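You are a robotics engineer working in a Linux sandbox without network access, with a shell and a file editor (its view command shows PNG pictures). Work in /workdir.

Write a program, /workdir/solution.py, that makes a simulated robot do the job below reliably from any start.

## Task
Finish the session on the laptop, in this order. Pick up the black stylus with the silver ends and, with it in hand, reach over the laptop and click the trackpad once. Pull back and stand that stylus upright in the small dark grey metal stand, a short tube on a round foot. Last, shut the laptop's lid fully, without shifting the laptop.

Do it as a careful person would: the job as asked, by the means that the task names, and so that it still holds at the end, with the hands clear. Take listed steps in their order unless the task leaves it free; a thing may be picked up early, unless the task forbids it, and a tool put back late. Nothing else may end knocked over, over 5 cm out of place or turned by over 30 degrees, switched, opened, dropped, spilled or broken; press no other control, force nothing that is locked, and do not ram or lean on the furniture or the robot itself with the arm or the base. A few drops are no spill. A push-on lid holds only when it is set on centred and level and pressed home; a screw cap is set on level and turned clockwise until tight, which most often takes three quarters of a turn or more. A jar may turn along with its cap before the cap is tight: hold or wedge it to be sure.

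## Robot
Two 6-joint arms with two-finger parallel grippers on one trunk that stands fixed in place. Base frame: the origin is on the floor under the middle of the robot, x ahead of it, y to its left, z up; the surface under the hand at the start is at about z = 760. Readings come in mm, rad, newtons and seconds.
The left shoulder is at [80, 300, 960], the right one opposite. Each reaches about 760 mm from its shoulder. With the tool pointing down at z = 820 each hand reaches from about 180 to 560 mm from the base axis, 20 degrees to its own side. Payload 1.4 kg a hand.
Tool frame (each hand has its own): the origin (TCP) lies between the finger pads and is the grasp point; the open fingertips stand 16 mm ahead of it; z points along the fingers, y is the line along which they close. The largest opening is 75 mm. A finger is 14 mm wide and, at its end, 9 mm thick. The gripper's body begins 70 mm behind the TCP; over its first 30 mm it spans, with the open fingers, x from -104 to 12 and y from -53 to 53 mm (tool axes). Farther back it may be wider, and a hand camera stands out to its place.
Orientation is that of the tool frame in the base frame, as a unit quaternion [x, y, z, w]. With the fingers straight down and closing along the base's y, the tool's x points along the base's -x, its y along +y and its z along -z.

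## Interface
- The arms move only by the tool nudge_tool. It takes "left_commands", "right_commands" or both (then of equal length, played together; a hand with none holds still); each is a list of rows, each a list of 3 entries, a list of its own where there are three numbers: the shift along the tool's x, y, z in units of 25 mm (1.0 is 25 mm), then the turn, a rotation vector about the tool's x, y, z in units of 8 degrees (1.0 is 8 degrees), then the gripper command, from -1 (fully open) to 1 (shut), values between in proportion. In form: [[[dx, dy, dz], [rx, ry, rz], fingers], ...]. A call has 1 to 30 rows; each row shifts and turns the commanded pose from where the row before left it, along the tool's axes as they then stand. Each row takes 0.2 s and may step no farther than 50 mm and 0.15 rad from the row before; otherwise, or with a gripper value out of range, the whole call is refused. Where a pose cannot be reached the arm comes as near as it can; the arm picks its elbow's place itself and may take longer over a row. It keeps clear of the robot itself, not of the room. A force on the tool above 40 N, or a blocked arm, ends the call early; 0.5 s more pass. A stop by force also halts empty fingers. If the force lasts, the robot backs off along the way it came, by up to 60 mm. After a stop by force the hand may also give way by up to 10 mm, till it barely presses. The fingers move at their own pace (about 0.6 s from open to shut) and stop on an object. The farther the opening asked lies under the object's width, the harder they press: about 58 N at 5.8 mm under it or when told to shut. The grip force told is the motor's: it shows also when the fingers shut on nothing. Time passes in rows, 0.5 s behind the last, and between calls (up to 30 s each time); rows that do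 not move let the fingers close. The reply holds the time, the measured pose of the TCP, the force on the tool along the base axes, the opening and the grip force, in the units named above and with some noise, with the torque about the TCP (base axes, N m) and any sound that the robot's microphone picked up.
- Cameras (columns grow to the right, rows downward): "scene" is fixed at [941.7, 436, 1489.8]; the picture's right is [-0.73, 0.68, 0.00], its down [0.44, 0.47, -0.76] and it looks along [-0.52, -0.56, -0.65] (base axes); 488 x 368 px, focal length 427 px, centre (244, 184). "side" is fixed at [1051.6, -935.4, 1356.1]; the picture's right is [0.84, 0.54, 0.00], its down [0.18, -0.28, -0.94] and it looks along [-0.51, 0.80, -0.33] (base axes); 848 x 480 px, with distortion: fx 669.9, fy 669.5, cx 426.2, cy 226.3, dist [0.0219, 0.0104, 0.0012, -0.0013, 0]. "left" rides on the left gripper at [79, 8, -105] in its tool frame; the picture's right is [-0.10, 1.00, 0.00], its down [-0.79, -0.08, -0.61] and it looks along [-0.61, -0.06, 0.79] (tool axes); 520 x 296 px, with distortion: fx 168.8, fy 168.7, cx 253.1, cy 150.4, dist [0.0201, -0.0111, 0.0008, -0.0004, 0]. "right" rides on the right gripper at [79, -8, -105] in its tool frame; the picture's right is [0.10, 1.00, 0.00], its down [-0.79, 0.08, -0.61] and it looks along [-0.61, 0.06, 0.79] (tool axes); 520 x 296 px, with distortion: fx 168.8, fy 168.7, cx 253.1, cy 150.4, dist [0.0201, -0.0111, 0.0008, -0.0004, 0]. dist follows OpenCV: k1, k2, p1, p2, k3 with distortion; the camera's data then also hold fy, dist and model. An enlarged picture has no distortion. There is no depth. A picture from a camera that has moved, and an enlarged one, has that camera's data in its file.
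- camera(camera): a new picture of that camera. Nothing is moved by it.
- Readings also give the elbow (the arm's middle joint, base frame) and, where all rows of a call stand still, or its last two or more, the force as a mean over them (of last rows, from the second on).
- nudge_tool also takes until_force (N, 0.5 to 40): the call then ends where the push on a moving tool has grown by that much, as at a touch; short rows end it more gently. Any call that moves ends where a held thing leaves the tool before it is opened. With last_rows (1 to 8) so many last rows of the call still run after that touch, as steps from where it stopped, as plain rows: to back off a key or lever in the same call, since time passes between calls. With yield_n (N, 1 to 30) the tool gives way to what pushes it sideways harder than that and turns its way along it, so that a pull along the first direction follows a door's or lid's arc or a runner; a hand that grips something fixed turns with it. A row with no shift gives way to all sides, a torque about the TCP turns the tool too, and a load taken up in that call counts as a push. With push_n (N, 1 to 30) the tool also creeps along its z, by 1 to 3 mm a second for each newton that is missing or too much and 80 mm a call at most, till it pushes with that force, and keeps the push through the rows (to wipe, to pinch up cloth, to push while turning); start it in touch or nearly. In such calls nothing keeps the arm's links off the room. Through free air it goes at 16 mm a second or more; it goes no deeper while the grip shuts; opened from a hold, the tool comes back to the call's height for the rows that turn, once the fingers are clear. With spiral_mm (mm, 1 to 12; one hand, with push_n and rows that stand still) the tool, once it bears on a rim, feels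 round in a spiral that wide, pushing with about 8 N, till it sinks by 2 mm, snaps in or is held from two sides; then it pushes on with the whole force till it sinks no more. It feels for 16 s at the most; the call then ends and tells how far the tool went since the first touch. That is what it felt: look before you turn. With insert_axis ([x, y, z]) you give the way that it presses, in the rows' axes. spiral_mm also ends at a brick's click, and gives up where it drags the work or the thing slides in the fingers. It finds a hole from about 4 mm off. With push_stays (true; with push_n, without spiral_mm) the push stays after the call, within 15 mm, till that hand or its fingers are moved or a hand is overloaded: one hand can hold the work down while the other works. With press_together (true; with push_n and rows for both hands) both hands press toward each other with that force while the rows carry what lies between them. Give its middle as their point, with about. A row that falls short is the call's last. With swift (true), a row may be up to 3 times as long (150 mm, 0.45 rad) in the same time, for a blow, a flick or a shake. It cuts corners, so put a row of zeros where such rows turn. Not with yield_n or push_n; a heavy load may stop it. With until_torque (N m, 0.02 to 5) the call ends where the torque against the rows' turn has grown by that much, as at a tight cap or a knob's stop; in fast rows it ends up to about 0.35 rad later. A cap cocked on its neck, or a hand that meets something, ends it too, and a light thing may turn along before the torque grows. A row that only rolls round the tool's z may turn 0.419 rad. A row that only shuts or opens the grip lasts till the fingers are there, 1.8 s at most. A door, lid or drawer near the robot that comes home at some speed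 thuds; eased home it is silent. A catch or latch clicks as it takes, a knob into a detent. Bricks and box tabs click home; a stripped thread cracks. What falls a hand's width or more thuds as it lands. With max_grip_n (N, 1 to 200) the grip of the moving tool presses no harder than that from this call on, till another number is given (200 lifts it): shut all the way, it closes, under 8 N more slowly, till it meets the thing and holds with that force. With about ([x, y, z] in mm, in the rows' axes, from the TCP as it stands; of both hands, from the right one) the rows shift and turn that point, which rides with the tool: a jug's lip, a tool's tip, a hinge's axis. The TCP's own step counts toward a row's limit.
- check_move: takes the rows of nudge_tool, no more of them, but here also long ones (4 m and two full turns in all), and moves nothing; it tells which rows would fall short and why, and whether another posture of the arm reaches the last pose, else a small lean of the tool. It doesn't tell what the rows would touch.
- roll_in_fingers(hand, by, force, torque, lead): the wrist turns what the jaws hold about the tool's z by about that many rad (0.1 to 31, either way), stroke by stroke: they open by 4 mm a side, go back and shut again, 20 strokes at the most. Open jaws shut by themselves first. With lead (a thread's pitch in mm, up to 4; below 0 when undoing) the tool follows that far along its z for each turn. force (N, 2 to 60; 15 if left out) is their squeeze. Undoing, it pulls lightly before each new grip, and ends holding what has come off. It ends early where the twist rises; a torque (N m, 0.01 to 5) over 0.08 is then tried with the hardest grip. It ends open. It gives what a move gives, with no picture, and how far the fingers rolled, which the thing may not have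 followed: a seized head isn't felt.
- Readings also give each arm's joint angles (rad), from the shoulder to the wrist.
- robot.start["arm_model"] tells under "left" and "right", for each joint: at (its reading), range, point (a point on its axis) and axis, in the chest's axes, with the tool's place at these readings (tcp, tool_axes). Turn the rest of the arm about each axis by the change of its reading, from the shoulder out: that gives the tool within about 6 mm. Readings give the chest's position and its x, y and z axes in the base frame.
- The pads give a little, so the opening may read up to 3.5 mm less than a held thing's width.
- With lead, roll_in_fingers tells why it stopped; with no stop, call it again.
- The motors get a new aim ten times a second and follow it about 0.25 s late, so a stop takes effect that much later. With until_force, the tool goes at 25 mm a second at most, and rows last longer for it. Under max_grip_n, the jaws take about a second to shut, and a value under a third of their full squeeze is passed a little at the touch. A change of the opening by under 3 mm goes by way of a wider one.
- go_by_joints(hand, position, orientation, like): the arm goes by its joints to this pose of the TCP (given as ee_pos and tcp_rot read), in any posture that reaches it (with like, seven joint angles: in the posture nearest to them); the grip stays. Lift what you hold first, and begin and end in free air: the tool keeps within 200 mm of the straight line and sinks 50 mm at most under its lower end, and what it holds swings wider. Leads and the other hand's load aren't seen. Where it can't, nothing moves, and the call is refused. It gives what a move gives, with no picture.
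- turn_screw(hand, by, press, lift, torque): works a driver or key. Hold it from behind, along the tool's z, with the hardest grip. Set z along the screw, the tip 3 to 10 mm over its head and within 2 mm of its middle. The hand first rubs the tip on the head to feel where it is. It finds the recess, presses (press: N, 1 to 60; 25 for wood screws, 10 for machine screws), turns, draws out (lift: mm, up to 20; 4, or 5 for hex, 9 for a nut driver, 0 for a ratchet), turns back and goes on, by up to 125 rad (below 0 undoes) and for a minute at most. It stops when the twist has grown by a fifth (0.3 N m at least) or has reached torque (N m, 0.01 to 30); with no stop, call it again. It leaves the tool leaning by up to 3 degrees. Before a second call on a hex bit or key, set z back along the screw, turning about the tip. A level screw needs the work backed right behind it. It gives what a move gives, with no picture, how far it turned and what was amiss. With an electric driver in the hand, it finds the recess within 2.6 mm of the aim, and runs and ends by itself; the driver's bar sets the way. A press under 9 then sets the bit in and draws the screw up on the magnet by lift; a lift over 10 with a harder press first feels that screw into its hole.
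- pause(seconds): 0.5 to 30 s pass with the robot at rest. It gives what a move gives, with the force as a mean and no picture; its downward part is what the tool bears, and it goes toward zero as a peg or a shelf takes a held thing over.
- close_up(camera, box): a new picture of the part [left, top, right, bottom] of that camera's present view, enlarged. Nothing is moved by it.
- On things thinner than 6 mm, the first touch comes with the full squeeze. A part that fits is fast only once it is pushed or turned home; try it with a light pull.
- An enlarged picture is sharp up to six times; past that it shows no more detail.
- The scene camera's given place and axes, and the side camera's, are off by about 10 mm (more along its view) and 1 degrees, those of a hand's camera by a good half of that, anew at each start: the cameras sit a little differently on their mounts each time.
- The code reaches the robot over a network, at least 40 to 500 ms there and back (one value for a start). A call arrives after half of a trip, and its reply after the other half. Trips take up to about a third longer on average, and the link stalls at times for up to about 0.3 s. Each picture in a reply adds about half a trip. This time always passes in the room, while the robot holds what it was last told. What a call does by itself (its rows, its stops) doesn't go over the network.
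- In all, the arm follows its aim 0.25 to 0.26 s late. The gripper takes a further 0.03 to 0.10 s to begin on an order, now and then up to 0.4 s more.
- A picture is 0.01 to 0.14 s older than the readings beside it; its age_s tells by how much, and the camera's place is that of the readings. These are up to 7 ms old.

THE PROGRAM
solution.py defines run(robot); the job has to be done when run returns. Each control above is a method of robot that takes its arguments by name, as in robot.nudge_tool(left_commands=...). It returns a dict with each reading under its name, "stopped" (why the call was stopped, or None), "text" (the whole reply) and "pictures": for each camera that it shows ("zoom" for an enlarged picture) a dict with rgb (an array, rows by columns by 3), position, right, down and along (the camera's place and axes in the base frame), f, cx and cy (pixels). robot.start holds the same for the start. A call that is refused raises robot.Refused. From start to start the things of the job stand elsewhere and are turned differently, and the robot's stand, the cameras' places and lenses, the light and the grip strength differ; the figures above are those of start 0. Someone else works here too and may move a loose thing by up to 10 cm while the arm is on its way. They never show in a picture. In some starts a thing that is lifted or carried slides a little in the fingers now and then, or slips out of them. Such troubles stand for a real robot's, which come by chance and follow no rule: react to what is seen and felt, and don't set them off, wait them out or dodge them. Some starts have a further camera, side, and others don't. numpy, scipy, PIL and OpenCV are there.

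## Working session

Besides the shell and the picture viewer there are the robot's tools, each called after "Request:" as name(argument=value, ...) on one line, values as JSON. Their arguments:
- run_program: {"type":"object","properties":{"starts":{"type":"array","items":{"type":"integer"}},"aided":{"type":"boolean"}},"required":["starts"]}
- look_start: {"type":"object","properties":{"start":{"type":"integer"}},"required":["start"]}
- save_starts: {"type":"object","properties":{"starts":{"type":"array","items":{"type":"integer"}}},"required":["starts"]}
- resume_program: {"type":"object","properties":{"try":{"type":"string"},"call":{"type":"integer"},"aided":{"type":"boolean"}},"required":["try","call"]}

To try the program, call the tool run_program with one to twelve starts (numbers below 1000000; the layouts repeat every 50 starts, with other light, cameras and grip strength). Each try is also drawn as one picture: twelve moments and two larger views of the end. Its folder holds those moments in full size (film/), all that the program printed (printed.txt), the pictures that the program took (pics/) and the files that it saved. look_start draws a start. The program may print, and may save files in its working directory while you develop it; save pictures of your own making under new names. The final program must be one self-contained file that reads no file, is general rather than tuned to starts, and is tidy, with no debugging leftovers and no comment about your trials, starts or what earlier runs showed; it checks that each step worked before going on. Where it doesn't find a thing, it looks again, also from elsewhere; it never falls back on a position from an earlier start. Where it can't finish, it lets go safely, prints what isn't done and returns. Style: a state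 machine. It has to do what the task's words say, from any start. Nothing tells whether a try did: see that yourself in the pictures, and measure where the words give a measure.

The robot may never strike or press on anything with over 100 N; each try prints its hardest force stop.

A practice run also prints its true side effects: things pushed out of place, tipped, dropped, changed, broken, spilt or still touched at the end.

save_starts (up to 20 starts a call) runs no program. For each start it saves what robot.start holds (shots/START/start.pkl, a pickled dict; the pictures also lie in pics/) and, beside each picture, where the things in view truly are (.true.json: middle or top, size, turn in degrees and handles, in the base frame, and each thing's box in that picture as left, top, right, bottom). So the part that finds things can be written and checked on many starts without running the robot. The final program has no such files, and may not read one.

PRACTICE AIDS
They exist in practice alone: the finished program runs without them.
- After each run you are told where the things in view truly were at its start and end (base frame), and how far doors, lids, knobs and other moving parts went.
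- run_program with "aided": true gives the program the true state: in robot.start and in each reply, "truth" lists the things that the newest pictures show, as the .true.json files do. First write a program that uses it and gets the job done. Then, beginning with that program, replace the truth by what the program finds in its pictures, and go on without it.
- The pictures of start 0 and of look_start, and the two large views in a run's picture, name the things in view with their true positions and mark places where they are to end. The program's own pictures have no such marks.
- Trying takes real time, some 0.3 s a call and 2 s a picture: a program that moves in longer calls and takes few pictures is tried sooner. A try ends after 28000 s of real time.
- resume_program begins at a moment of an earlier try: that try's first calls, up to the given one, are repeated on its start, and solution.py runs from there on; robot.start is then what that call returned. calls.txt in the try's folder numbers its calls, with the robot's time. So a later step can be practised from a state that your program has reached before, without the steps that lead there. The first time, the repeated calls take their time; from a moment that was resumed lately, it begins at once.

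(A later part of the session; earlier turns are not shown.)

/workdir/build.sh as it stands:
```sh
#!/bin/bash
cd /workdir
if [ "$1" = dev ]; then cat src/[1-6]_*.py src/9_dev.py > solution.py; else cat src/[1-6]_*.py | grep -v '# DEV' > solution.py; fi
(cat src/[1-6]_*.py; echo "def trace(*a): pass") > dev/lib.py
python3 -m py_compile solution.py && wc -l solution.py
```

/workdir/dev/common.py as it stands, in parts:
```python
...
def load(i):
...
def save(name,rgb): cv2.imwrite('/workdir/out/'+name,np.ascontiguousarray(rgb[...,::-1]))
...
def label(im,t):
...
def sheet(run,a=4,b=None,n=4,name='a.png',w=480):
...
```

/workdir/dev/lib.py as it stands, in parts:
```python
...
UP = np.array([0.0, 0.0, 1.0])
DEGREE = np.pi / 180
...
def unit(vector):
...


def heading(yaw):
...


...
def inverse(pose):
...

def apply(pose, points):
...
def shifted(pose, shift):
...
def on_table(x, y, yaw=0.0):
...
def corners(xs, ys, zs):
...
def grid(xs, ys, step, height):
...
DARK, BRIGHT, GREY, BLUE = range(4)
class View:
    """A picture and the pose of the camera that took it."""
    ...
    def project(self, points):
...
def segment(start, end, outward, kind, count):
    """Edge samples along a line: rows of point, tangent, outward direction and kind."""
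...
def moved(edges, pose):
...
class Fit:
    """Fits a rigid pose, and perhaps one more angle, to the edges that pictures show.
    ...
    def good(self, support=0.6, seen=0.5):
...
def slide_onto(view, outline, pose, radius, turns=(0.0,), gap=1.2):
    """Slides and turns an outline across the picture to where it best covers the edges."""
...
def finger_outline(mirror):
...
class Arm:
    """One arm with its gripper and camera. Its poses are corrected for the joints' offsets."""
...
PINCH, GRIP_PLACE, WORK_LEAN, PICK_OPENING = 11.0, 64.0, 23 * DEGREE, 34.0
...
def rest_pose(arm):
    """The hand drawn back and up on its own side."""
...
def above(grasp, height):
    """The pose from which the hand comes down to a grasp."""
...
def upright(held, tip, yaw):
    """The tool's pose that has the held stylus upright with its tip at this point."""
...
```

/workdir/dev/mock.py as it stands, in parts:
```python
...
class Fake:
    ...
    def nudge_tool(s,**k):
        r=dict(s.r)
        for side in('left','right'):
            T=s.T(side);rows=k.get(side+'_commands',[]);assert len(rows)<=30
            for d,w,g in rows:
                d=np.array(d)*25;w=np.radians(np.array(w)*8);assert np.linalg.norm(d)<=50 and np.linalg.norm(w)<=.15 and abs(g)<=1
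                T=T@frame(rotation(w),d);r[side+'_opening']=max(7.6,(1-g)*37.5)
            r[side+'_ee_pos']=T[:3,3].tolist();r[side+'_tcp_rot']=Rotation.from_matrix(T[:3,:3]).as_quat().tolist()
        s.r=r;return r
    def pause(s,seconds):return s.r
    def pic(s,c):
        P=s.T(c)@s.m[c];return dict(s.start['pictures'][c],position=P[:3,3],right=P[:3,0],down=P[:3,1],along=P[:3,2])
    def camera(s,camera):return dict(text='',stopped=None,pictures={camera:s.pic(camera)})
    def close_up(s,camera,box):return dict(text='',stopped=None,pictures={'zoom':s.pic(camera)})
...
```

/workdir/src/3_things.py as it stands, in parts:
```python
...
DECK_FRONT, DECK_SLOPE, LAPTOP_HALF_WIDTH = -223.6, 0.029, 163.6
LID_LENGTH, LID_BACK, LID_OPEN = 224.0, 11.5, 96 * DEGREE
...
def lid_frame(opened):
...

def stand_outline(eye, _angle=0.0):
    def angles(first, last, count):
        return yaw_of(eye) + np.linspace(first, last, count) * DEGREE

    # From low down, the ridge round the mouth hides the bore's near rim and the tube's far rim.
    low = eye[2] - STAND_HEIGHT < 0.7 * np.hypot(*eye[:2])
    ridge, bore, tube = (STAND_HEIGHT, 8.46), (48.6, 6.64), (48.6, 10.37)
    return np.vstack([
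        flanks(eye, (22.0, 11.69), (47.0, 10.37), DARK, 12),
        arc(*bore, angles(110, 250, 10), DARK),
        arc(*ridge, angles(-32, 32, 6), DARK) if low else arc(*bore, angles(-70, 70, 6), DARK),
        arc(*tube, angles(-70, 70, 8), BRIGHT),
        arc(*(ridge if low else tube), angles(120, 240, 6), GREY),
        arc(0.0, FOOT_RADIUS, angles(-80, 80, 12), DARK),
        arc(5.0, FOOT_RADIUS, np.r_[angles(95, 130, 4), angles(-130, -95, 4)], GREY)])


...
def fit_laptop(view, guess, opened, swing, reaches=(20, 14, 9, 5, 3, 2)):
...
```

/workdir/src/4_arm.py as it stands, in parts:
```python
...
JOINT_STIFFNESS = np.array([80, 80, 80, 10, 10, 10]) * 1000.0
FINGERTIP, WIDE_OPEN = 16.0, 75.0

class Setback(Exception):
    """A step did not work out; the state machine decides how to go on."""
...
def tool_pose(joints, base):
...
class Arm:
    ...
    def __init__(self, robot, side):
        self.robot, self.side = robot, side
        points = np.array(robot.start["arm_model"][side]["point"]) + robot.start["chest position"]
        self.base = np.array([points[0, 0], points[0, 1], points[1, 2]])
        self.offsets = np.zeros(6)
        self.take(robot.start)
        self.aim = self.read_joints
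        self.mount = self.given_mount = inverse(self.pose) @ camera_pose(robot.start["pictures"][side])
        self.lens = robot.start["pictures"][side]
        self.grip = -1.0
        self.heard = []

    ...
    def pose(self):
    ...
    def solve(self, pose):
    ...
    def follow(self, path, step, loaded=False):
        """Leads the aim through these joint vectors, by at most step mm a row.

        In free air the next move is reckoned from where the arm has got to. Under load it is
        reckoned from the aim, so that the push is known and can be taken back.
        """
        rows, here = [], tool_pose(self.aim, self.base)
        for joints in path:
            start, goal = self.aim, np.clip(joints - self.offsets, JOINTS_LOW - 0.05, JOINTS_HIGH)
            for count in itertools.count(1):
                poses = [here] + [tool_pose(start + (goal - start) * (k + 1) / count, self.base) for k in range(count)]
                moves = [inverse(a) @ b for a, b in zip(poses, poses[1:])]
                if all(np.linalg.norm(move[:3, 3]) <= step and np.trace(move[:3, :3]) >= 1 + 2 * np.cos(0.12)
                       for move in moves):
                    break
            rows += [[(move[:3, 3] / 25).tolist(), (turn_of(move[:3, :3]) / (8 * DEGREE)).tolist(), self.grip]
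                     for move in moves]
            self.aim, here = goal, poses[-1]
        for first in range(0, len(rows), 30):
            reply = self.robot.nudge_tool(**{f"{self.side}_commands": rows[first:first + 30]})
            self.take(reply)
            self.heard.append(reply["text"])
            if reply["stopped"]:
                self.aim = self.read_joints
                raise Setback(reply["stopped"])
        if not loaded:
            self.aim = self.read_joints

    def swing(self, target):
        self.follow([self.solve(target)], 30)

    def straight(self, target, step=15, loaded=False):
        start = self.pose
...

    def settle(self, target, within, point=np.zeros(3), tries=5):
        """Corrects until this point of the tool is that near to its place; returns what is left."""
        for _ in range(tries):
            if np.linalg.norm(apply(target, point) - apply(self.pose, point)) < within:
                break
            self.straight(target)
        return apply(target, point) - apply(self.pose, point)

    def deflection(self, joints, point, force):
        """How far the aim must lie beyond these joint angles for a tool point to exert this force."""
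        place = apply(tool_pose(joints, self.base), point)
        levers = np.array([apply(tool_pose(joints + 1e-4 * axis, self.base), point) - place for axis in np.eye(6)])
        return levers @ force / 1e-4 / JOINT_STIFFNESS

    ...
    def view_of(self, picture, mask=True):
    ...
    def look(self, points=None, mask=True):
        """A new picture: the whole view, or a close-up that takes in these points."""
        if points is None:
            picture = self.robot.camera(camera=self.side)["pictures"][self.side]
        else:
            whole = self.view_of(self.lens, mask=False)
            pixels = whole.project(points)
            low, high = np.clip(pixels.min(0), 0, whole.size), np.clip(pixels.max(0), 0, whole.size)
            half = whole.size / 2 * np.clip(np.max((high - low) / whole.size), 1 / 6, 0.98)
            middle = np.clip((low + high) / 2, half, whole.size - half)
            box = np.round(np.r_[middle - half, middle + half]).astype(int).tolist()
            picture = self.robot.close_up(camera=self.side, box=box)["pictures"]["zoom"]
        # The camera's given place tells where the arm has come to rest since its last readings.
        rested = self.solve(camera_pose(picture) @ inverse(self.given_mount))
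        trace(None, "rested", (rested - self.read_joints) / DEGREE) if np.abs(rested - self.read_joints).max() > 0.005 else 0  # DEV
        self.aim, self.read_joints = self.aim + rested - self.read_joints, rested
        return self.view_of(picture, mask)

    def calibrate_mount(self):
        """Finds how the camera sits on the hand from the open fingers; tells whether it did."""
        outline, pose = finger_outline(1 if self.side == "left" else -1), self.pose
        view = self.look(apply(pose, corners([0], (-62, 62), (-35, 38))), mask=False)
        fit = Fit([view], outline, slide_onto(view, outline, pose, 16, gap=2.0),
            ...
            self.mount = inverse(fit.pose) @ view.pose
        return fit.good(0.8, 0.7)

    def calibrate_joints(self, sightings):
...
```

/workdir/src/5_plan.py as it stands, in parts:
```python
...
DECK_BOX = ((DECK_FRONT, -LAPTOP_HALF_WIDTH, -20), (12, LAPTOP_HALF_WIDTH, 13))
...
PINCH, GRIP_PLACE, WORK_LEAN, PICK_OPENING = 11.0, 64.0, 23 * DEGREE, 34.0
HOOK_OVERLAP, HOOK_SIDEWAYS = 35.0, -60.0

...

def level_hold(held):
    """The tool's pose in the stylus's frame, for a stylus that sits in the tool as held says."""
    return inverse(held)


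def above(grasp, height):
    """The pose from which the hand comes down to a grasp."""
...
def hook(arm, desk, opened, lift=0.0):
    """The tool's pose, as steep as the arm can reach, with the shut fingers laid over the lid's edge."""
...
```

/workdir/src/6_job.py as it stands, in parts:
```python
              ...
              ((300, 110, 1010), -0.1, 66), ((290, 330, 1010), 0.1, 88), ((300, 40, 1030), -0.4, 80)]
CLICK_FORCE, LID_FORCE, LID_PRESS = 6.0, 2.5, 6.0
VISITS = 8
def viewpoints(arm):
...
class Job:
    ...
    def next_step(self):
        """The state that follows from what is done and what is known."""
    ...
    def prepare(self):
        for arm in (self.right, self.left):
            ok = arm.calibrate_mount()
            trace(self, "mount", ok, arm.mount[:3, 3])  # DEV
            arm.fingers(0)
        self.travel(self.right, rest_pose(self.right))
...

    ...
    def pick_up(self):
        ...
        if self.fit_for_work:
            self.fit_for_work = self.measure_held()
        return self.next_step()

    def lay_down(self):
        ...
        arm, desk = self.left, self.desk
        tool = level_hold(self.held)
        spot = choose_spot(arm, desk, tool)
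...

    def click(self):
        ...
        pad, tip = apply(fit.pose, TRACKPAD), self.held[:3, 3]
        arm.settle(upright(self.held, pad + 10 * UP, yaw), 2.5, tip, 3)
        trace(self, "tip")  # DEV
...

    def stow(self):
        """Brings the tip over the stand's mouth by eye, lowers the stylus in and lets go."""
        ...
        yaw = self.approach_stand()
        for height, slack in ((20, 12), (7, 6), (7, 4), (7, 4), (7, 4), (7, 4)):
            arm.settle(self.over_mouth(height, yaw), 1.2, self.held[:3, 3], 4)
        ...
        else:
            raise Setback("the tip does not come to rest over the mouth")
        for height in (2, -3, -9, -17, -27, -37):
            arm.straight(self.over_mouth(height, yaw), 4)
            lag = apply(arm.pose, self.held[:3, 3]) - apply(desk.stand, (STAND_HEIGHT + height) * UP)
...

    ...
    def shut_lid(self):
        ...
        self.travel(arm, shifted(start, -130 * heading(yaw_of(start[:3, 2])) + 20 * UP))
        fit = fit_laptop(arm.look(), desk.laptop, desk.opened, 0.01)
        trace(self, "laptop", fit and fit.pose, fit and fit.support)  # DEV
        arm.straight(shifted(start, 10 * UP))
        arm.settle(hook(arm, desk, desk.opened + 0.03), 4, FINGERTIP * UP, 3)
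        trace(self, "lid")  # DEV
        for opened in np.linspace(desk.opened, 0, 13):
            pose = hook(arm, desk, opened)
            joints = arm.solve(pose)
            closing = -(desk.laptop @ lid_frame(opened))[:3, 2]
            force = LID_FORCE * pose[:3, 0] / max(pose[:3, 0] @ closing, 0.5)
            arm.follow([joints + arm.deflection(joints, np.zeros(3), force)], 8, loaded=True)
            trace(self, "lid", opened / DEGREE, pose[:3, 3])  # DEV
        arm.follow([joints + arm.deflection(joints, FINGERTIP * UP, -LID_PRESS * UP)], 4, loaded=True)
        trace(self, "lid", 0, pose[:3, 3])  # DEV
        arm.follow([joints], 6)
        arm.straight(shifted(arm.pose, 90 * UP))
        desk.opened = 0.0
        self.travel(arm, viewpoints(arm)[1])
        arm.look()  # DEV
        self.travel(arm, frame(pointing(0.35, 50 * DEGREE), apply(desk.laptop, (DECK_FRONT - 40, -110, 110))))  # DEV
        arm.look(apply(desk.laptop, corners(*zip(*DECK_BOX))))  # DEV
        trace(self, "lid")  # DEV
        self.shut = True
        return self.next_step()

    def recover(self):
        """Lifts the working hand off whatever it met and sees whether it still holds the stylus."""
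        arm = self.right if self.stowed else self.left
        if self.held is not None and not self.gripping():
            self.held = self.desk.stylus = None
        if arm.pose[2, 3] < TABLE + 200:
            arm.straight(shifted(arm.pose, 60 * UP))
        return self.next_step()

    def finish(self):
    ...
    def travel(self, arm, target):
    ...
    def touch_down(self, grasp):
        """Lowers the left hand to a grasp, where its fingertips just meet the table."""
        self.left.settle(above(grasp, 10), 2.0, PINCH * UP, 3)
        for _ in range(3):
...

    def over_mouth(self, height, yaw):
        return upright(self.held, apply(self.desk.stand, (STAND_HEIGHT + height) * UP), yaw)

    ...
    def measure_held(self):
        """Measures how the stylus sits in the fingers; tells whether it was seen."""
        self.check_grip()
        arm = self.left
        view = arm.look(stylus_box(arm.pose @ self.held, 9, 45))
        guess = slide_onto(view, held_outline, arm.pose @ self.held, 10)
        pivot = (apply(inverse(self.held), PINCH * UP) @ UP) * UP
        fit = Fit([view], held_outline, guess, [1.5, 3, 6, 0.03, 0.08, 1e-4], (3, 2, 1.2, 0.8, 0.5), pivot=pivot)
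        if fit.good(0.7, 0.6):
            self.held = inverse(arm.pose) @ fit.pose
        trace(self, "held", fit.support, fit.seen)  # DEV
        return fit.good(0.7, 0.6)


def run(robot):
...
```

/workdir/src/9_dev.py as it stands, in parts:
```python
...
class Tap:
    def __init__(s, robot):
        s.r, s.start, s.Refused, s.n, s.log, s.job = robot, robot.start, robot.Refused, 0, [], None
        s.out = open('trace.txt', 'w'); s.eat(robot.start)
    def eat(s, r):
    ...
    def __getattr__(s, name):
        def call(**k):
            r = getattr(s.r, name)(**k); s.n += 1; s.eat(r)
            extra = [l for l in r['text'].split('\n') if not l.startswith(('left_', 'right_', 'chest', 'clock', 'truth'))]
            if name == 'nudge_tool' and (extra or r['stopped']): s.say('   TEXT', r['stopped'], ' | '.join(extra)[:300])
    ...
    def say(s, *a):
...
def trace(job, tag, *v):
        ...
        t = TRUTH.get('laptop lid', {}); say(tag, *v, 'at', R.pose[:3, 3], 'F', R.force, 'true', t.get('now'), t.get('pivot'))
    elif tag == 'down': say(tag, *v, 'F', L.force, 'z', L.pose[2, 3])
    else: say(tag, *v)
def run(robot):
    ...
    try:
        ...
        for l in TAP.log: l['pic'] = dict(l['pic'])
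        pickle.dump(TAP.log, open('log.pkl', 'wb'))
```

View /workdir/out/a.png

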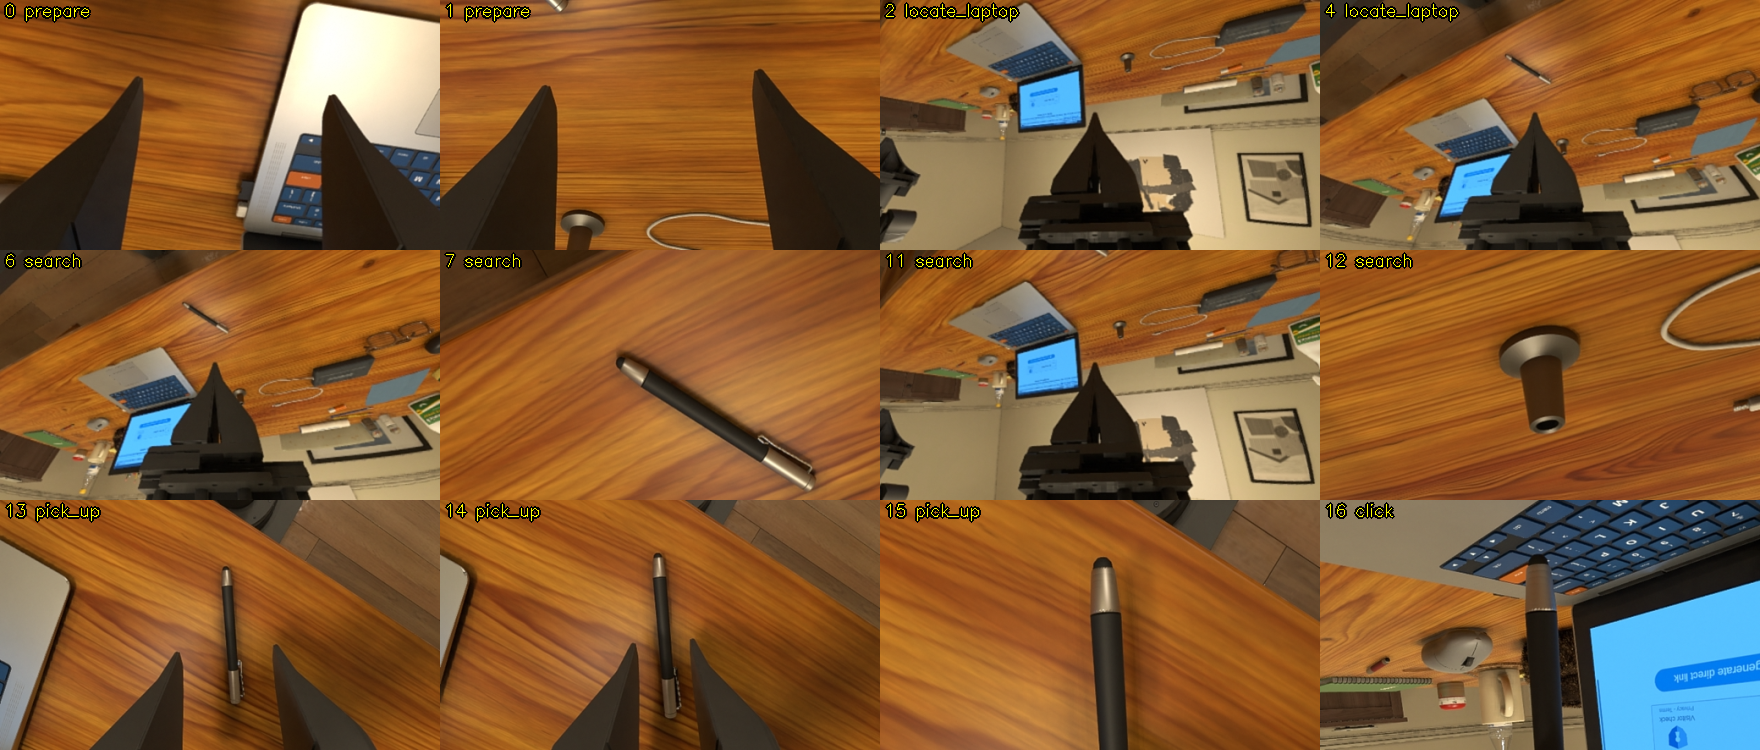

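```bash
cd /workdir
python3 - <<'E'
p='src/4_arm.py'; s=open(p).read()
a=s.index("        # The camera's given place tells"); b=s.index("        return self.view_of(picture, mask)")
s=s[:a]+s[b:]
s=s.replace("self.mount = self.given_mount = ","self.mount = ")
s=s.replace('''            self.heard.append(reply["text"])
''','''            self.clicks += any("heard" in line and "click" in line for line in reply["text"].splitlines())
''').replace("self.heard = []","self.clicks = 0")
open(p,'w').write(s)
p='src/9_dev.py'; s=open(p).read()
s=s.replace("('left_', 'right_', 'chest', 'clock', 'truth')","('left', 'right', 'chest', 'clock', 'truth', 'stop')")
open(p,'w').write(s)
p='src/6_job.py'; s=open(p).read()
a=s.index("        arm.settle(upright(self.held, pad + 10"); b=s.index("    def stow(self)")
s=s[:a]+'''        arm.settle(upright(self.held, pad + 14 * UP, yaw), 3, tip, 3)
        trace(self, "tip", pad)  # DEV
        # One slow, steady push: a quick touch can bounce and click twice.
        over, touching = arm.joints, arm.solve(upright(self.held, pad, yaw))
        clicks = arm.clicks
        try:
            for force in CLICK_FORCES:
                if arm.clicks == clicks:
                    arm.follow([touching] * (force == CLICK_FORCES[0])
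                               + [touching + arm.deflection(touching, tip, -force * UP)], 1.5, loaded=True)
                    trace(self, "press", force)  # DEV
        finally:
            self.clicked = arm.clicks > clicks
        arm.follow([touching, over], 6)
        arm.straight(shifted(arm.pose, 45 * UP))
        if not self.clicked:
            raise Setback("no click was heard")
        return self.next_step()

'''+s[b:]
s=s.replace("CLICK_FORCE, LID_FORCE, LID_PRESS = 6.0, 2.5, 6.0","CLICK_FORCES, LID_FORCE, LID_PRESS = (4.5, 6.5), 2.5, 6.0")
s=s.replace('''            ok = arm.calibrate_mount()
            trace(self, "mount", ok, arm.mount[:3, 3])  # DEV
''','''            if not arm.calibrate_mount():
                self.travel(arm, rest_pose(arm))
                arm.calibrate_mount()
''')
a=s.index("        self.left.settle(above(grasp, 10)"); b=s.index("    def over_mouth")
s=s[:a]+'''        arm = self.left
        arm.settle(above(grasp, 13), 2.0, PINCH * UP, 3)
        arm.straight(shifted(grasp, 4 * UP), 6)
        while arm.pose[2, 3] > grasp[2, 3] - 8:
            height = arm.pose[2, 3] - grasp[2, 3]
            arm.straight(shifted(grasp, (height - 4) * UP), 3)
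            trace(self, "down", arm.pose[:3, 3] - grasp[:3, 3])  # DEV
            if arm.pose[2, 3] - grasp[2, 3] > height - 1.3 and height < 8 or arm.force[2] > 12:
                break

'''+s[b:]
s=s.replace('''        if fit.good(0.7, 0.6):
            self.held = inverse(arm.pose) @ fit.pose''','''        if fit.good(0.5, 0.6):
            self.held = inverse(arm.pose) @ fit.pose''').replace("return fit.good(0.7, 0.6)","return fit.good(0.5, 0.6)")
open(p,'w').write(s)
p='src/4_arm.py'; s=open(p).read()
s=s.replace("        return fit.good(0.8, 0.7)\n","        trace(None, \"mount\", fit.support, fit.seen, self.mount[:3, 3])  # DEV\n        return fit.good(0.8, 0.7)\n")
open(p,'w').write(s)
E
cat > tr.sh <<'E'
#!/bin/bash
# tr.sh [n-th last run] [grep pattern]
d=$(ls -d /workdir/runs/* | tail -${1:-1} | head -1); echo $d; grep -E "${2:-.}" $d/trace.txt | cut -c1-200 | head -${3:-90}
E
chmod +x tr.sh; ./build.sh dev; cd dev; python3 mock.py 0 | tail -3
```

```text
1334 solution.py
click: no click was heard
click: no click was heard
Not done: the trackpad is not clicked; the stylus is not in its stand; the lid is not shut
```

Request:
run_program(starts=[2], aided=true)

```text
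start 2: the program ran to its end; ended at 150 s after 128 calls; force stops 0; side effects: none; picture: runs/009_start2/film.png
truly, at the start (base frame, mm): stylus middle [361.0, 206.0, 765.0], turned 35.0 degrees; trackpad middle [435.0, -100.0, 768.0], slid to -0.0 (shut 0.0, open 1.0); stylus stand top [666.0, 204.0, 768.0], turned -1.0 degrees; laptop lid middle [627.0, -100.0, 880.0], turned to 95.7 degrees (shut 0.0, open 105.0); right arrow key middle [492.0, -229.0, 771.0], slid to -0.0 (shut 0.0, open 1.0); down arrow key middle [492.0, -210.0, 771.0], slid to -0.0 (shut 0.0, open 1.0); up arrow key middle [501.0, -210.0, 771.0], slid to -0.0 (shut 0.0, open 1.0); right shift key middle [516.0, -217.0, 771.0], slid to -0.0 (shut 0.0, open 1.0); left arrow key middle [492.0, -190.0, 771.0], slid to -0.0 (shut 0.0, open 1.0); enter key middle [535.0, -221.0, 772.0], slid to -0.0 (shut 0.0, open 1.0); right ctrl key middle [497.0, -171.0, 771.0], slid to -0.0 (shut 0.0, open 1.0); slash key middle [516.0, -186.0, 771.0], slid to -0.0 (shut 0.0, open 1.0); memory card middle [562.0, -258.0, 769.0], turned 0.0 degrees; backslash key middle [554.0, -229.0, 772.0], slid to -0.0 (shut 0.0, open 1.0); quote key middle [535.0, -195.0, 772.0], slid to -0.0 (shut 0.0, open 1.0); menu key middle [497.0, -152.0, 771.0], slid to -0.0 (shut 0.0, open 1.0)
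truly, at the end (base frame, mm): stylus middle [665.0, 205.0, 829.0], turned -26.0 degrees; trackpad middle [435.0, -100.0, 768.0], slid to -0.0 (shut 0.0, open 1.0); stylus stand top [662.0, 204.0, 768.0], turned 0.0 degrees; laptop lid middle [498.0, -100.0, 774.0], turned to -0.0 degrees (shut 0.0, open 105.0); memory card middle [561.0, -258.0, 769.0], turned 0.0 degrees; flash drive middle [588.0, -261.0, 769.0], turned 0.0 degrees; laptop middle [500.0, -100.0, 767.0], turned -90.0 degrees; space bar middle [497.0, -76.0, 771.0], slid to -0.0 (shut 0.0, open 1.0); computer mouse middle [625.0, -460.0, 779.0], turned 6.0 degrees; letter x key middle [516.0, -33.0, 771.0], slid to -0.0 (shut 0.0, open 1.0); left alt key middle [497.0, -19.0, 771.0], slid to -0.0 (shut 0.0, open 1.0); letter z key middle [516.0, -14.0, 771.0], slid to -0.0 (shut 0.0, open 1.0)
truly, parts that move: trackpad slides from 0 (shut) to 1 (open) mm: -0 at the start, -0 to 0.6 on the way, -0 at the end; laptop lid turns from 0 (shut) to 105 (open) degrees: 95.7 at the start, -0 to 95.7 on the way, -0 at the end; right arrow key slides from 0 (shut) to 1 (open) mm: -0 at the start, -0 to -0 on the way, -0 at the end; down arrow key slides from 0 (shut) to 1 (open) mm: -0 at the start, -0 to -0 on the way, -0 at the end; up arrow key slides from 0 (shut) to 1 (open) mm: -0 at the start, -0 to -0 on the way, -0 at the end; right shift key slides from 0 (shut) to 1 (open) mm: -0 at the start, -0 to -0 on the way, -0 at the end; left arrow key slides from 0 (shut) to 1 (open) mm: -0 at the start, -0 to -0 on the way, -0 at the end; enter key slides from 0 (shut) to 1 (open) mm: -0 at the start, -0 to -0 on the way, -0 at the end
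stow: the stylus does not go in
Done.
```

```bash
cd /workdir; ./tr.sh
```

```text
/workdir/runs/009_start2
0 p-1 == prepare t=0
1 p0 mount 0.66 1.00 [78.2 -7.4 -105.2]
3 p1 mount 0.59 1.00 [78.2 -7.4 -105.2]
5 p2 mount 0.94 1.00 [77.1 6.5 -102.1]
7 p2 == locate_laptop t=7
10 p4 laptop err [-14.3 23.8 -51.3] rot [3.9 4.0 0.1] 0.98 0.98 95.81
10 p4 laptop err [17.6 -7.7 0.0] rot [0.0 0.0 -0.2] [-0.0 -0.2 -0.2 -4.4 -2.3 -1.7]
13 p6 laptop err [16.5 -7.1 -3.0] rot [0.6 -0.1 -0.5] 0.96 0.61 95.91
13 p6 laptop err [11.6 -13.8 0.0] rot [0.0 0.0 -1.1] [-0.0 -0.2 -0.2 -4.4 -2.9 -1.1]
13 p6 == search t=12
16 p8 stand None None
17 p9 stand None None
18 p10 stand None None
19 p11 stylus [381.1 193.8 759.2] err [20.1 -12.2 -5.8] yaw -0.00 tilt 2.18 0.94
22 p13 stand err [11.4 -11.2 4.1] rot [0.4 0.7 -0.0] 0.97
22 p13 == pick_up t=18
25 p14 stylus [378.8 194.7 762.7] err [17.8 -11.3 -2.3] yaw -0.98 tilt 1.38 1.00
28 p15 stylus [378.9 194.7 763.2] err [17.9 -11.3 -1.8] yaw -1.01 tilt 0.77 0.97
31 p15 down [-0.1 -0.1 4.7] F [-3.1 0.6 4.1] z 777.98
34 p16 held tip [56.9 1.6 38.8] lean 25.36 err [18.9 -10.4 2.7] axis err [0.2 -0.3 -1.0] 0.94 1.00
34 p16 == click t=34
36 p17 held tip [57.1 1.4 38.0] lean 24.74 err [11.5 -11.4 5.6] axis err [-1.7 2.2 0.1] 0.60 1.00
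37 p18 laptop err [13.9 -14.6 6.6] rot [-0.3 -0.3 -0.6] 0.98
38 p18 tip [452.8 -112.9 774.1] tip [455.0 -112.7 787.3] true [441.4 -99.2 782.1] F [-0.3 0.3 1.9] pad -0.00 dq [0.0 0.0 0.0 0.0 0.0 0.0]
39 p18    TEXT None heard: click
40 p18 press 4.50 tip [453.4 -111.4 772.4] true [439.5 -98.2 768.1] F [-1.8 2.4 5.2] pad 0.60 dq [0.0 1.6 0.8 6.2 -0.3 -0.3]
42 p18 == stow t=55
44 p19 stand err [17.0 -11.1 4.3] rot [0.1 0.2 0.0] 0.96
48 p20 held tip [57.0 1.4 38.5] lean 24.76 err [17.4 -16.4 2.7] axis err [-2.8 1.0 0.1] 0.87 1.00
49 p21 stand err [17.4 -14.2 5.6] rot [-0.1 0.1 0.0] 0.91 0.55
49 p21 miss [0.9 2.6 12.1] true [-2.1 5.9 22.1] axis [2.9 -0.8 57.2] stand [666.0 204.0 810.0] F [-5.4 1.6 -0.3]
54 p22 held tip [56.9 1.4 38.9] lean 24.62 err [18.0 -14.1 2.2] axis err [-2.3 0.7 0.1] 0.98 1.00
55 p23 stand err [17.5 -12.5 4.9] rot [-0.0 0.2 -0.0] 0.90 0.42
55 p23 miss [-1.1 -1.4 -2.7] true [-4.1 0.9 7.1] axis [2.9 -0.9 57.2] stand [666.0 204.0 810.0] F [-6.1 0.7 2.0]
60 p24 held tip [56.9 1.4 39.3] lean 24.32 err [19.1 -13.2 3.1] axis err [-2.5 0.8 0.1] 1.00 1.00
61 p25 stand err [17.9 -11.4 5.5] rot [-0.0 0.2 -0.0] 0.91 0.46
61 p25 miss [-0.2 -1.7 -2.4] true [-4.1 0.9 7.1] axis [2.9 -0.8 57.2] stand [666.0 204.0 810.0] F [3.5 -0.9 -1.5]
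66 p26 held tip [56.8 1.4 39.5] lean 23.99 err [20.1 -13.7 3.1] axis err [-2.6 0.6 0.1] 1.00 1.00
67 p27 stand err [18.2 -11.5 5.6] rot [0.0 0.1 0.0] 0.90 0.45
67 p27 miss [-0.4 0.0 -1.6] true [-4.1 2.9 8.1] axis [2.9 -0.8 57.2] stand [666.0 204.0 810.0] F [4.3 -1.1 -2.1]
68 p27 lag [0.3 -0.0 4.0] true [-3.0 2.6 9.0] axis [1.9 -0.6 57.3] stand [666.0 204.0 810.0] F [2.3 -1.2 -0.4]
69 p27 lag [3.2 -0.3 11.7] true [0.0 2.4 11.0] axis [0.9 -0.4 57.3] stand [666.0 204.0 810.0] F [1.2 -0.9 0.7]
69 p27 == recover t=76
70 p27 == stow t=78
72 p28 stand err [17.5 -10.3 5.4] rot [0.0 0.0 0.0] 0.96
77 p29 held tip [56.8 1.3 39.8] lean 23.70 err [19.3 -16.5 3.0] axis err [-1.7 0.4 0.0] 1.00 1.00
78 p30 stand err [17.2 -13.6 5.5] rot [-0.0 0.1 0.0] 0.92 0.53
78 p30 miss [1.8 3.2 13.4] true [-2.1 6.6 23.0] axis [1.9 -0.5 57.3] stand [666.0 204.0 810.0] F [-4.3 0.7 1.0]
81 p31 held tip [56.7 1.3 40.2] lean 23.40 err [20.0 -17.1 2.3] axis err [-1.7 0.4 0.0] 1.00 1.00
82 p32 stand err [17.2 -14.0 5.1] rot [-0.0 0.1 0.0] 0.91 0.51
82 p32 miss [-0.5 0.1 0.1] true [-5.0 3.7 10.0] axis [1.9 -0.6 57.3] stand [666.0 204.0 810.0] F [1.7 -0.7 2.2]
83 p32 lag [0.2 0.5 0.0] true [-4.0 3.7 5.0] axis [1.9 -0.7 57.3] stand [666.0 204.0 810.0] F [0.7 0.2 2.7]
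84 p32 lag [-0.2 0.2 -0.1] true [-5.0 3.7 0.0] axis [1.9 -0.7 57.3] stand [666.0 204.0 810.0] F [0.5 0.0 1.2]
85 p32 lag [1.1 -0.7 2.3] true [-4.0 2.2 -4.0] axis [1.0 -0.2 57.3] stand [666.0 204.0 810.0] F [0.0 0.7 1.0]
86 p32 lag [-0.5 -0.3 -1.7] true [-2.1 2.4 -16.0] axis [2.0 -0.3 57.3] stand [663.0 204.0 810.0] F [-0.4 -0.3 0.8]
87 p32 lag [-2.0 -0.6 -2.2] true [-2.1 2.4 -26.0] axis [2.0 -0.3 57.3] stand [662.0 204.0 810.0] F [-2.3 0.3 1.8]
88 p32 lag [0.7 -1.1 1.2] true [-0.1 2.4 -33.0] axis [2.0 -0.3 57.3] stand [662.0 204.0 810.0] F [-0.5 0.9 2.0]
91 p33 == check_standing t=96
94 p34 standing 0.97 1.00 [0.3 -0.9 8.0] [0.7 -1.7 130.0]
95 p34 == shut_lid t=105
98 p36 laptop err [4.5 21.2 10.3] rot [3.7 0.7 -1.0] 0.97 0.88 95.60
98 p36 laptop err [7.9 -5.0 0.0] rot [0.0 0.0 -1.0] [-0.0 0.1 0.1 0.2 -2.8 -2.3]
101 p38 laptop err [6.0 -5.6 -2.9] rot [-0.3 0.0 -1.1] 0.97 0.48 95.64
101 p38 laptop err [5.7 -2.3 0.0] rot [0.0 0.0 -0.6] [-0.0 -0.0 0.1 0.4 -2.6 -2.6]
103 p39 laptop None None
106 p39 lid at [666.9 -161.6 979.2] F [4.7 0.8 2.0] true 95.70 [610.0, -100.0, 769.0]
107 p39 lid 95.64 [659.3 -160.7 982.4] at [658.1 -159.2 977.3] F [5.5 1.9 3.8] true 94.00 [610.0, -100.0, 769.0]
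108 p39 lid 87.67 [627.1 -160.4 982.2] at [629.8 -158.9 975.3] F [7.3 2.1 4.9] true 87.20 [610.0, -100.0, 769.0]
109 p39 lid 79.70 [594.4 -160.1 977.4] at [588.3 -161.1 962.9] F [-4.0 -2.2 -2.0] true 76.80 [610.0, -100.0, 769.0]
110 p39 lid 71.73 [562.2 -159.9 968.6] at [557.8 -163.6 954.6] F [-2.2 -1.0 -0.4] true 69.30 [610.0, -100.0, 769.0]
111 p39 lid 63.76 [536.0 -161.5 958.2] at [531.9 -165.8 945.0] F [13.9 3.9 2.9] true 60.80 [610.0, -100.0, 769.0]
112 p39 lid 55.79 [512.9 -161.3 945.6] at [502.3 -168.0 931.8] F [12.7 2.8 2.9] true 50.60 [610.0, -100.0, 769.0]
113 p39 lid 47.82 [491.7 -161.0 930.0] at [477.1 -167.6 915.6] F [6.4 2.5 0.5] true 41.50 [610.0, -100.0, 769.0]
114 p39 lid 39.85 [472.9 -160.8 911.6] at [454.7 -168.3 896.5] F [7.0 1.0 0.9] true 32.90 [610.0, -100.0, 769.0]
115 p39 lid 31.88 [456.8 -160.7 890.8] at [435.4 -168.7 873.9] F [5.8 1.3 -0.3] true 24.50 [610.0, -100.0, 769.0]
116 p39 lid 23.91 [443.7 -160.5 867.9] at [416.7 -170.7 850.9] F [4.0 1.0 -0.1] true 16.80 [610.0, -100.0, 769.0]
117 p39 lid 15.94 [434.0 -160.4 843.5] at [398.7 -173.0 826.7] F [3.0 -0.3 0.3] true 9.90 [610.0, -100.0, 769.0]
118 p39 lid 7.97 [427.7 -160.3 817.9] at [388.8 -173.9 803.9] F [0.6 -0.6 1.3] true 4.20 [610.0, -100.0, 769.0]
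119 p39    TEXT None heard: click
119 p39 lid 0.00 [425.1 -160.3 791.8] at [384.0 -175.1 786.3] F [2.2 -1.0 8.7] true -0.00 [610.0, -100.0, 769.0]
120 p39 lid 0 [425.1 -160.3 791.8] at [385.2 -175.6 786.1] F [-7.0 -2.4 11.5] true -0.00 [610.0, -100.0, 769.0]
126 p41 lid at [352.4 -210.2 875.6] F [4.0 1.6 -0.2] true -0.00 [610.0, -100.0, 769.0]
```

```bash
cd /workdir/dev; cat > sheet.py <<'E'
import sys
from common import *
run=sorted(glob.glob('/workdir/runs/*'+sys.argv[1]+'*'))[-1]
L=pickle.load(open(run+'/log.pkl','rb'));idx=[int(a) for a in sys.argv[2:]]
n=min(4,len(idx)) if len(idx)!=6 else 3
save('a.png',grid([label(cv2.resize(L[i]['pic']['rgb'],(440,250),interpolation=cv2.INTER_AREA),f"{i} {L[i]['state']}") for i in idx],n))
E
python3 sheet.py 009 19 31 32 33 34 39 40 41
python3 - <<'E'
from common import load
from lib import *
class R: pass
for side in ('left','right'):
  for mirror in (1,-1):
    out=[]
    for i in range(0,40,4):
        s,T=load(i); r=R(); r.start=s; a=Arm(r,side); view=a.view_of(s['pictures'][side],False); o=finger_outline(mirror)
        f=Fit([view],o,slide_onto(view,o,a.pose,16,gap=2.0),[7,7,7,.01,.01,.01],(5,4,3,2,1,.7)); out.append(round(f.support,2))
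    print(side,mirror,np.array(out))
L=__import__('pickle').load(open('/workdir/runs/009_start2/log.pkl','rb'))
for k in (0,1,2):
  for mirror in (1,-1):
    l=L[k];view=View(l['pic']);o=finger_outline(mirror)
    f=Fit([view],o,slide_onto(view,o,l['T'],16,gap=2.0),[7,7,7,.01,.01,.01],(5,4,3,2,1,.7));print(k,mirror,round(f.support,2),(inverse(f.pose)@view.pose)[:3,3].round(1))
E
```

```text
left 1 [1.   1.   0.98 0.99 0.98 1.   1.   1.   0.66 0.78]
left -1 [0.69 0.67 0.79 0.67 0.69 0.81 0.68 0.59 0.52 0.75]
right 1 [0.33 0.53 0.69 0.69 0.35 0.55 0.56 0.98 0.54 0.75]
right -1 [0.51 0.94 0.75 1.   0.92 0.95 0.98 0.85 0.88 1.  ]
0 1 0.44 [  83.2  -11.4 -107.7]
0 -1 0.64 [  83.2  -10.1 -108.2]
1 1 0.33 [  85.8   -8.3 -103.6]
1 -1 0.57 [  83.2   -9.9 -107.5]
2 1 0.94 [  77.1    6.5 -102.1]
2 -1 0.31 [  79.7    5.6 -105.1]
```

View /workdir/out/a.png

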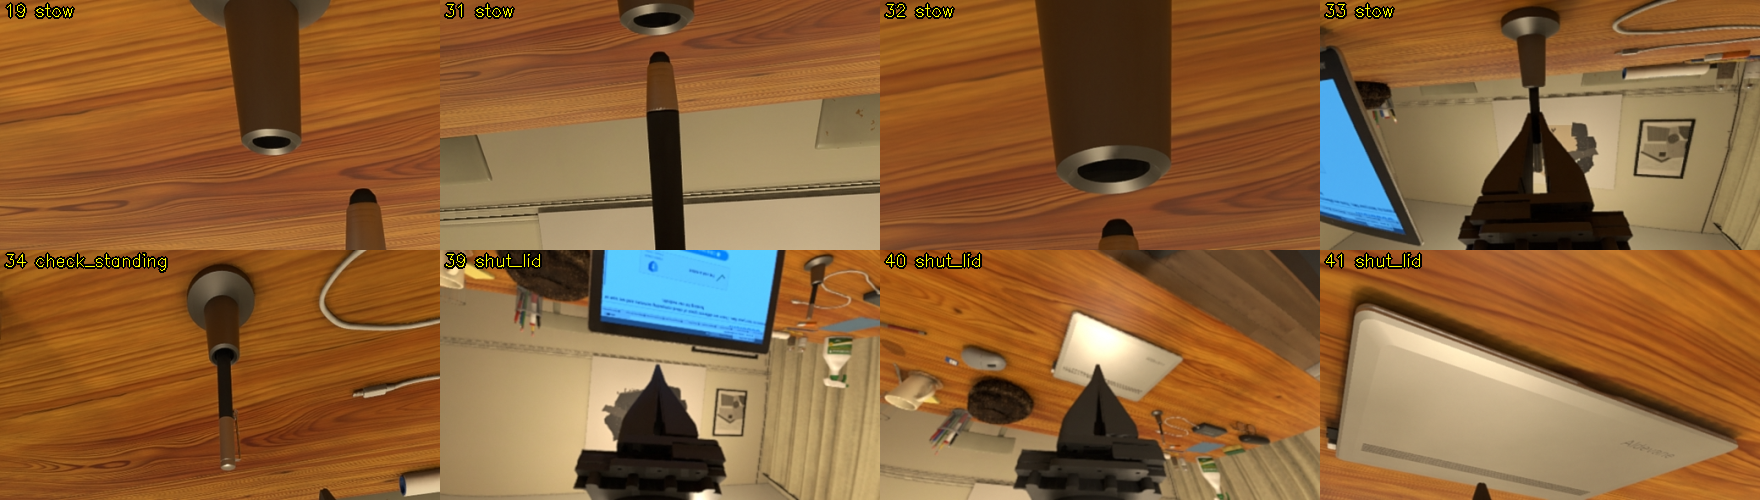

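```bash
cd /workdir
python3 - <<'E'
p='src/4_arm.py'; s=open(p).read()
a=s.index("    def settle(self"); b=s.index("    def deflection")
s=s[:a]+'''    def settle(self, target, within, point, tries=3):
        """Comes down onto target until this point of the tool is that near to its place.

        Each try starts from above, so that the joints' friction holds them back as it will in the
        downward move that follows.
        """
        goal = self.solve(target)
        back = self.solve(shifted(target, 12 * UP)) - goal
        for _ in range(tries):
            self.follow([goal + np.copysign(np.maximum(np.abs(back), JOINT_PLAY), back), goal], 6)
            trace(None, "settle", apply(self.pose, point) - apply(target, point), (self.joints - goal) / DEGREE * 10)  # DEV
            if np.linalg.norm(apply(self.pose, point) - apply(target, point)) < within:
                break

'''+s[b:]
s=s.replace("FINGERTIP, WIDE_OPEN","JOINT_PLAY = np.array([0.008, 0.02, 0.02, 0.025, 0.02, 0.02])\nFINGERTIP, WIDE_OPEN")
s=s.replace("fit.good(0.8, 0.7)","fit.good(0.55, 0.7)")
s=s.replace('''    def swing(self, target):
        self.follow([self.solve(target)], 30)

''','')
s=s.replace('''        rows, here = [], tool_pose(self.aim, self.base)
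''','''        rows, here = [], tool_pose(self.aim, self.base)
        before = self.aim, self.read_joints  # DEV
''').replace('''        if not loaded:
            self.aim''','''        trace(None, "moved", self.side, self.aim - before[0], self.read_joints - before[1], len(path), loaded)  # DEV
        if not loaded:
            self.aim''')
open(p,'w').write(s)

p='src/3_things.py'; s=open(p).read()
s=s.replace('''def stand_outline(''','''def lid_outline(_eye, opened):
    """The rim of the lid, for when it is nearly shut."""
    rim = [segment((-LID_LENGTH, -140, 6), (-LID_LENGTH, 140, 6), (-1, 0, 0), GREY, 16),
           segment((0, -140, 9), (0, 140, 9), (1, 0, 0), GREY, 10)]
    rim += [segment((-205, side * LAPTOP_HALF_WIDTH, 6), (-20, side * LAPTOP_HALF_WIDTH, 6), (0, side, 0), GREY, 10)
            for side in (1, -1)]
    return moved(np.vstack(rim), lid_frame(opened))


def stand_outline(''')
open(p,'w').write(s)

p='src/5_plan.py'; s=open(p).read()
s=s.replace("HOOK_SIDEWAYS = 35.0, -60.0","HOOK_SIDEWAYS = 38.0, -70.0")
s=s.replace('''def level_hold(held):
    """The tool's pose in the stylus's frame, for a stylus that sits in the tool as held says."""
    return inverse(held)


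''','')
open(p,'w').write(s)

p='src/6_job.py'; s=open(p).read()
s=s.replace("level_hold(self.held)","inverse(self.held)")
s=s.replace("(4.5, 6.5), 2.5, 6.0","(4.5, 6.5), 1.2, 6.0")
a=s.index("        fit = fit_laptop(arm.look(), desk.laptop, desk.opened, 0.01)"); b=s.index("    def recover(self)")
s=s[:a]+'''        arm.straight(shifted(start, 10 * UP))
        arm.settle(hook(arm, desk, desk.opened + 0.03), 5, FINGERTIP * UP, 2)
        trace(self, "lid")  # DEV
        path = []
        for opened in np.linspace(desk.opened, 0, 25):
            pose = hook(arm, desk, opened)
            closing = -(desk.laptop @ lid_frame(opened))[:3, 2]
            # While the fingers lie flatter than the lid, they bear down on its edge and drag it.
            push = pose[:3, 0] / max(pose[:3, 0] @ closing, 0.4) if pose[:3, 2] @ closing < 0 else closing
            joints = arm.solve(pose)
            path.append(joints + arm.deflection(joints, FINGERTIP * UP, LID_FORCE * push))
        for k in range(0, 21, 3):  # DEV
            arm.follow(path[k:k + 3], 8, loaded=True)  # DEV
            trace(self, "lid", np.linspace(desk.opened, 0, 25)[k + 2] / DEGREE)  # DEV
        arm.follow(path[-4:] + [joints + arm.deflection(joints, FINGERTIP * UP, -LID_PRESS * UP)], 3, loaded=True)
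        trace(self, "lid", 0, pose[:3, 3])  # DEV
        arm.follow([joints], 6)
        arm.straight(shifted(arm.pose, 100 * UP))
        return self.check_lid

    def check_lid(self):
        arm, desk = self.right, self.desk
        arm.follow([arm.solve(rest_pose(arm))], 25)
        for pose in viewpoints(arm)[:3]:
            self.travel(arm, pose)
            view = arm.look(apply(desk.laptop, 1.15 * corners(*zip(*DECK_BOX))))
            fit = Fit([view], lid_outline, desk.laptop, [4, 4, 3, 0.006, 0.006, 0.01, 0.1], (16, 10, 6, 4, 3))
            trace(self, "laptop", fit.pose, fit.support, fit.seen, fit.angle / DEGREE, (fit.pose - desk.laptop)[:3, 3])  # DEV
        self.shut = True
        return self.next_step()

'''+s[b:]
a=s.index("        for height, slack in ((20, 12)"); b=s.index("            self.measure_held()\n            stand = self.sight_mouth")
s=s[:a]+'''        arm.straight(self.over_mouth(32, yaw))
        for height, slack in ((16, 12), (7, 6), (7, 4), (7, 4), (7, 4), (7, 4)):
            arm.settle(self.over_mouth(height, yaw), 1.2 if height < 10 else 4, self.held[:3, 3])
'''+s[b:]
s=s.replace('''            raise Setback("the tip does not come to rest over the mouth")
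''','''            raise Setback("the tip does not come to rest over the mouth")
        trace(self, "scene", yaw)  # DEV
''')
open(p,'w').write(s)

p='src/9_dev.py'; s=open(p).read()
s=s.replace("    elif tag == 'down':","""    elif tag == 'moved': TAP.moves.append(v)
    elif tag == 'scene':
        for cam in ('scene', 'side'):
            if cam not in TAP.start['pictures']: continue
            w = View(TAP.start['pictures'][cam]); half = w.size / 12 * (1.3 if cam == 'scene' else 1); u = np.clip(w.project(top + 5 * UP), half, w.size - half)
            view = View(TAP.close_up(camera=cam, box=np.round(np.r_[u - half, u + half]).astype(int).tolist())['pictures']['zoom'])
            g = on_table(*top[:2]); f = Fit([view], stand_outline, slide_onto(view, stand_outline, g, 45), [8, 8, 8, .005, .005, 1e-4], (3, 2, 1.5, 1, .7), pivot=UP * 50)
            exp = shifted(L.pose @ job.held, apply(f.pose, 50 * UP) - apply(job.desk.stand, 50 * UP))
            h = Fit([view], held_outline, exp, [4, 4, 4, .03, .03, 1e-4], (5, 3, 2, 1.2, .8), pivot=15 * UP)
            right = unit(np.cross(top - view.eye, UP)); d = (h.pose[:3, 3] - exp[:3, 3]) @ right; c = right @ heading(v[0])
            say('cross', cam, 'depth err %.2f' % (-d / c), 'cos %.2f' % c, f.support, h.support)
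    elif tag == 'down':""")
s=s.replace("s.out = open(","s.moves = []; s.out = open(").replace("        pickle.dump(TAP.log","        pickle.dump(TAP.moves, open('moves.pkl', 'wb'))\n        pickle.dump(TAP.log")
open(p,'w').write(s)
p='dev/mock.py'; s=open(p).read()
s=s.replace("s.r=r;return r","r['text']='heard: click';s.r=r;return r").replace("        P=s.T(c)@","        if c in('scene','side'):return s.start['pictures'][c]\n        P=s.T(c)@")
open(p,'w').write(s)
E
./build.sh dev; cd dev; python3 mock.py 0 | tail -8
```

```text
1364 solution.py
Done.
```

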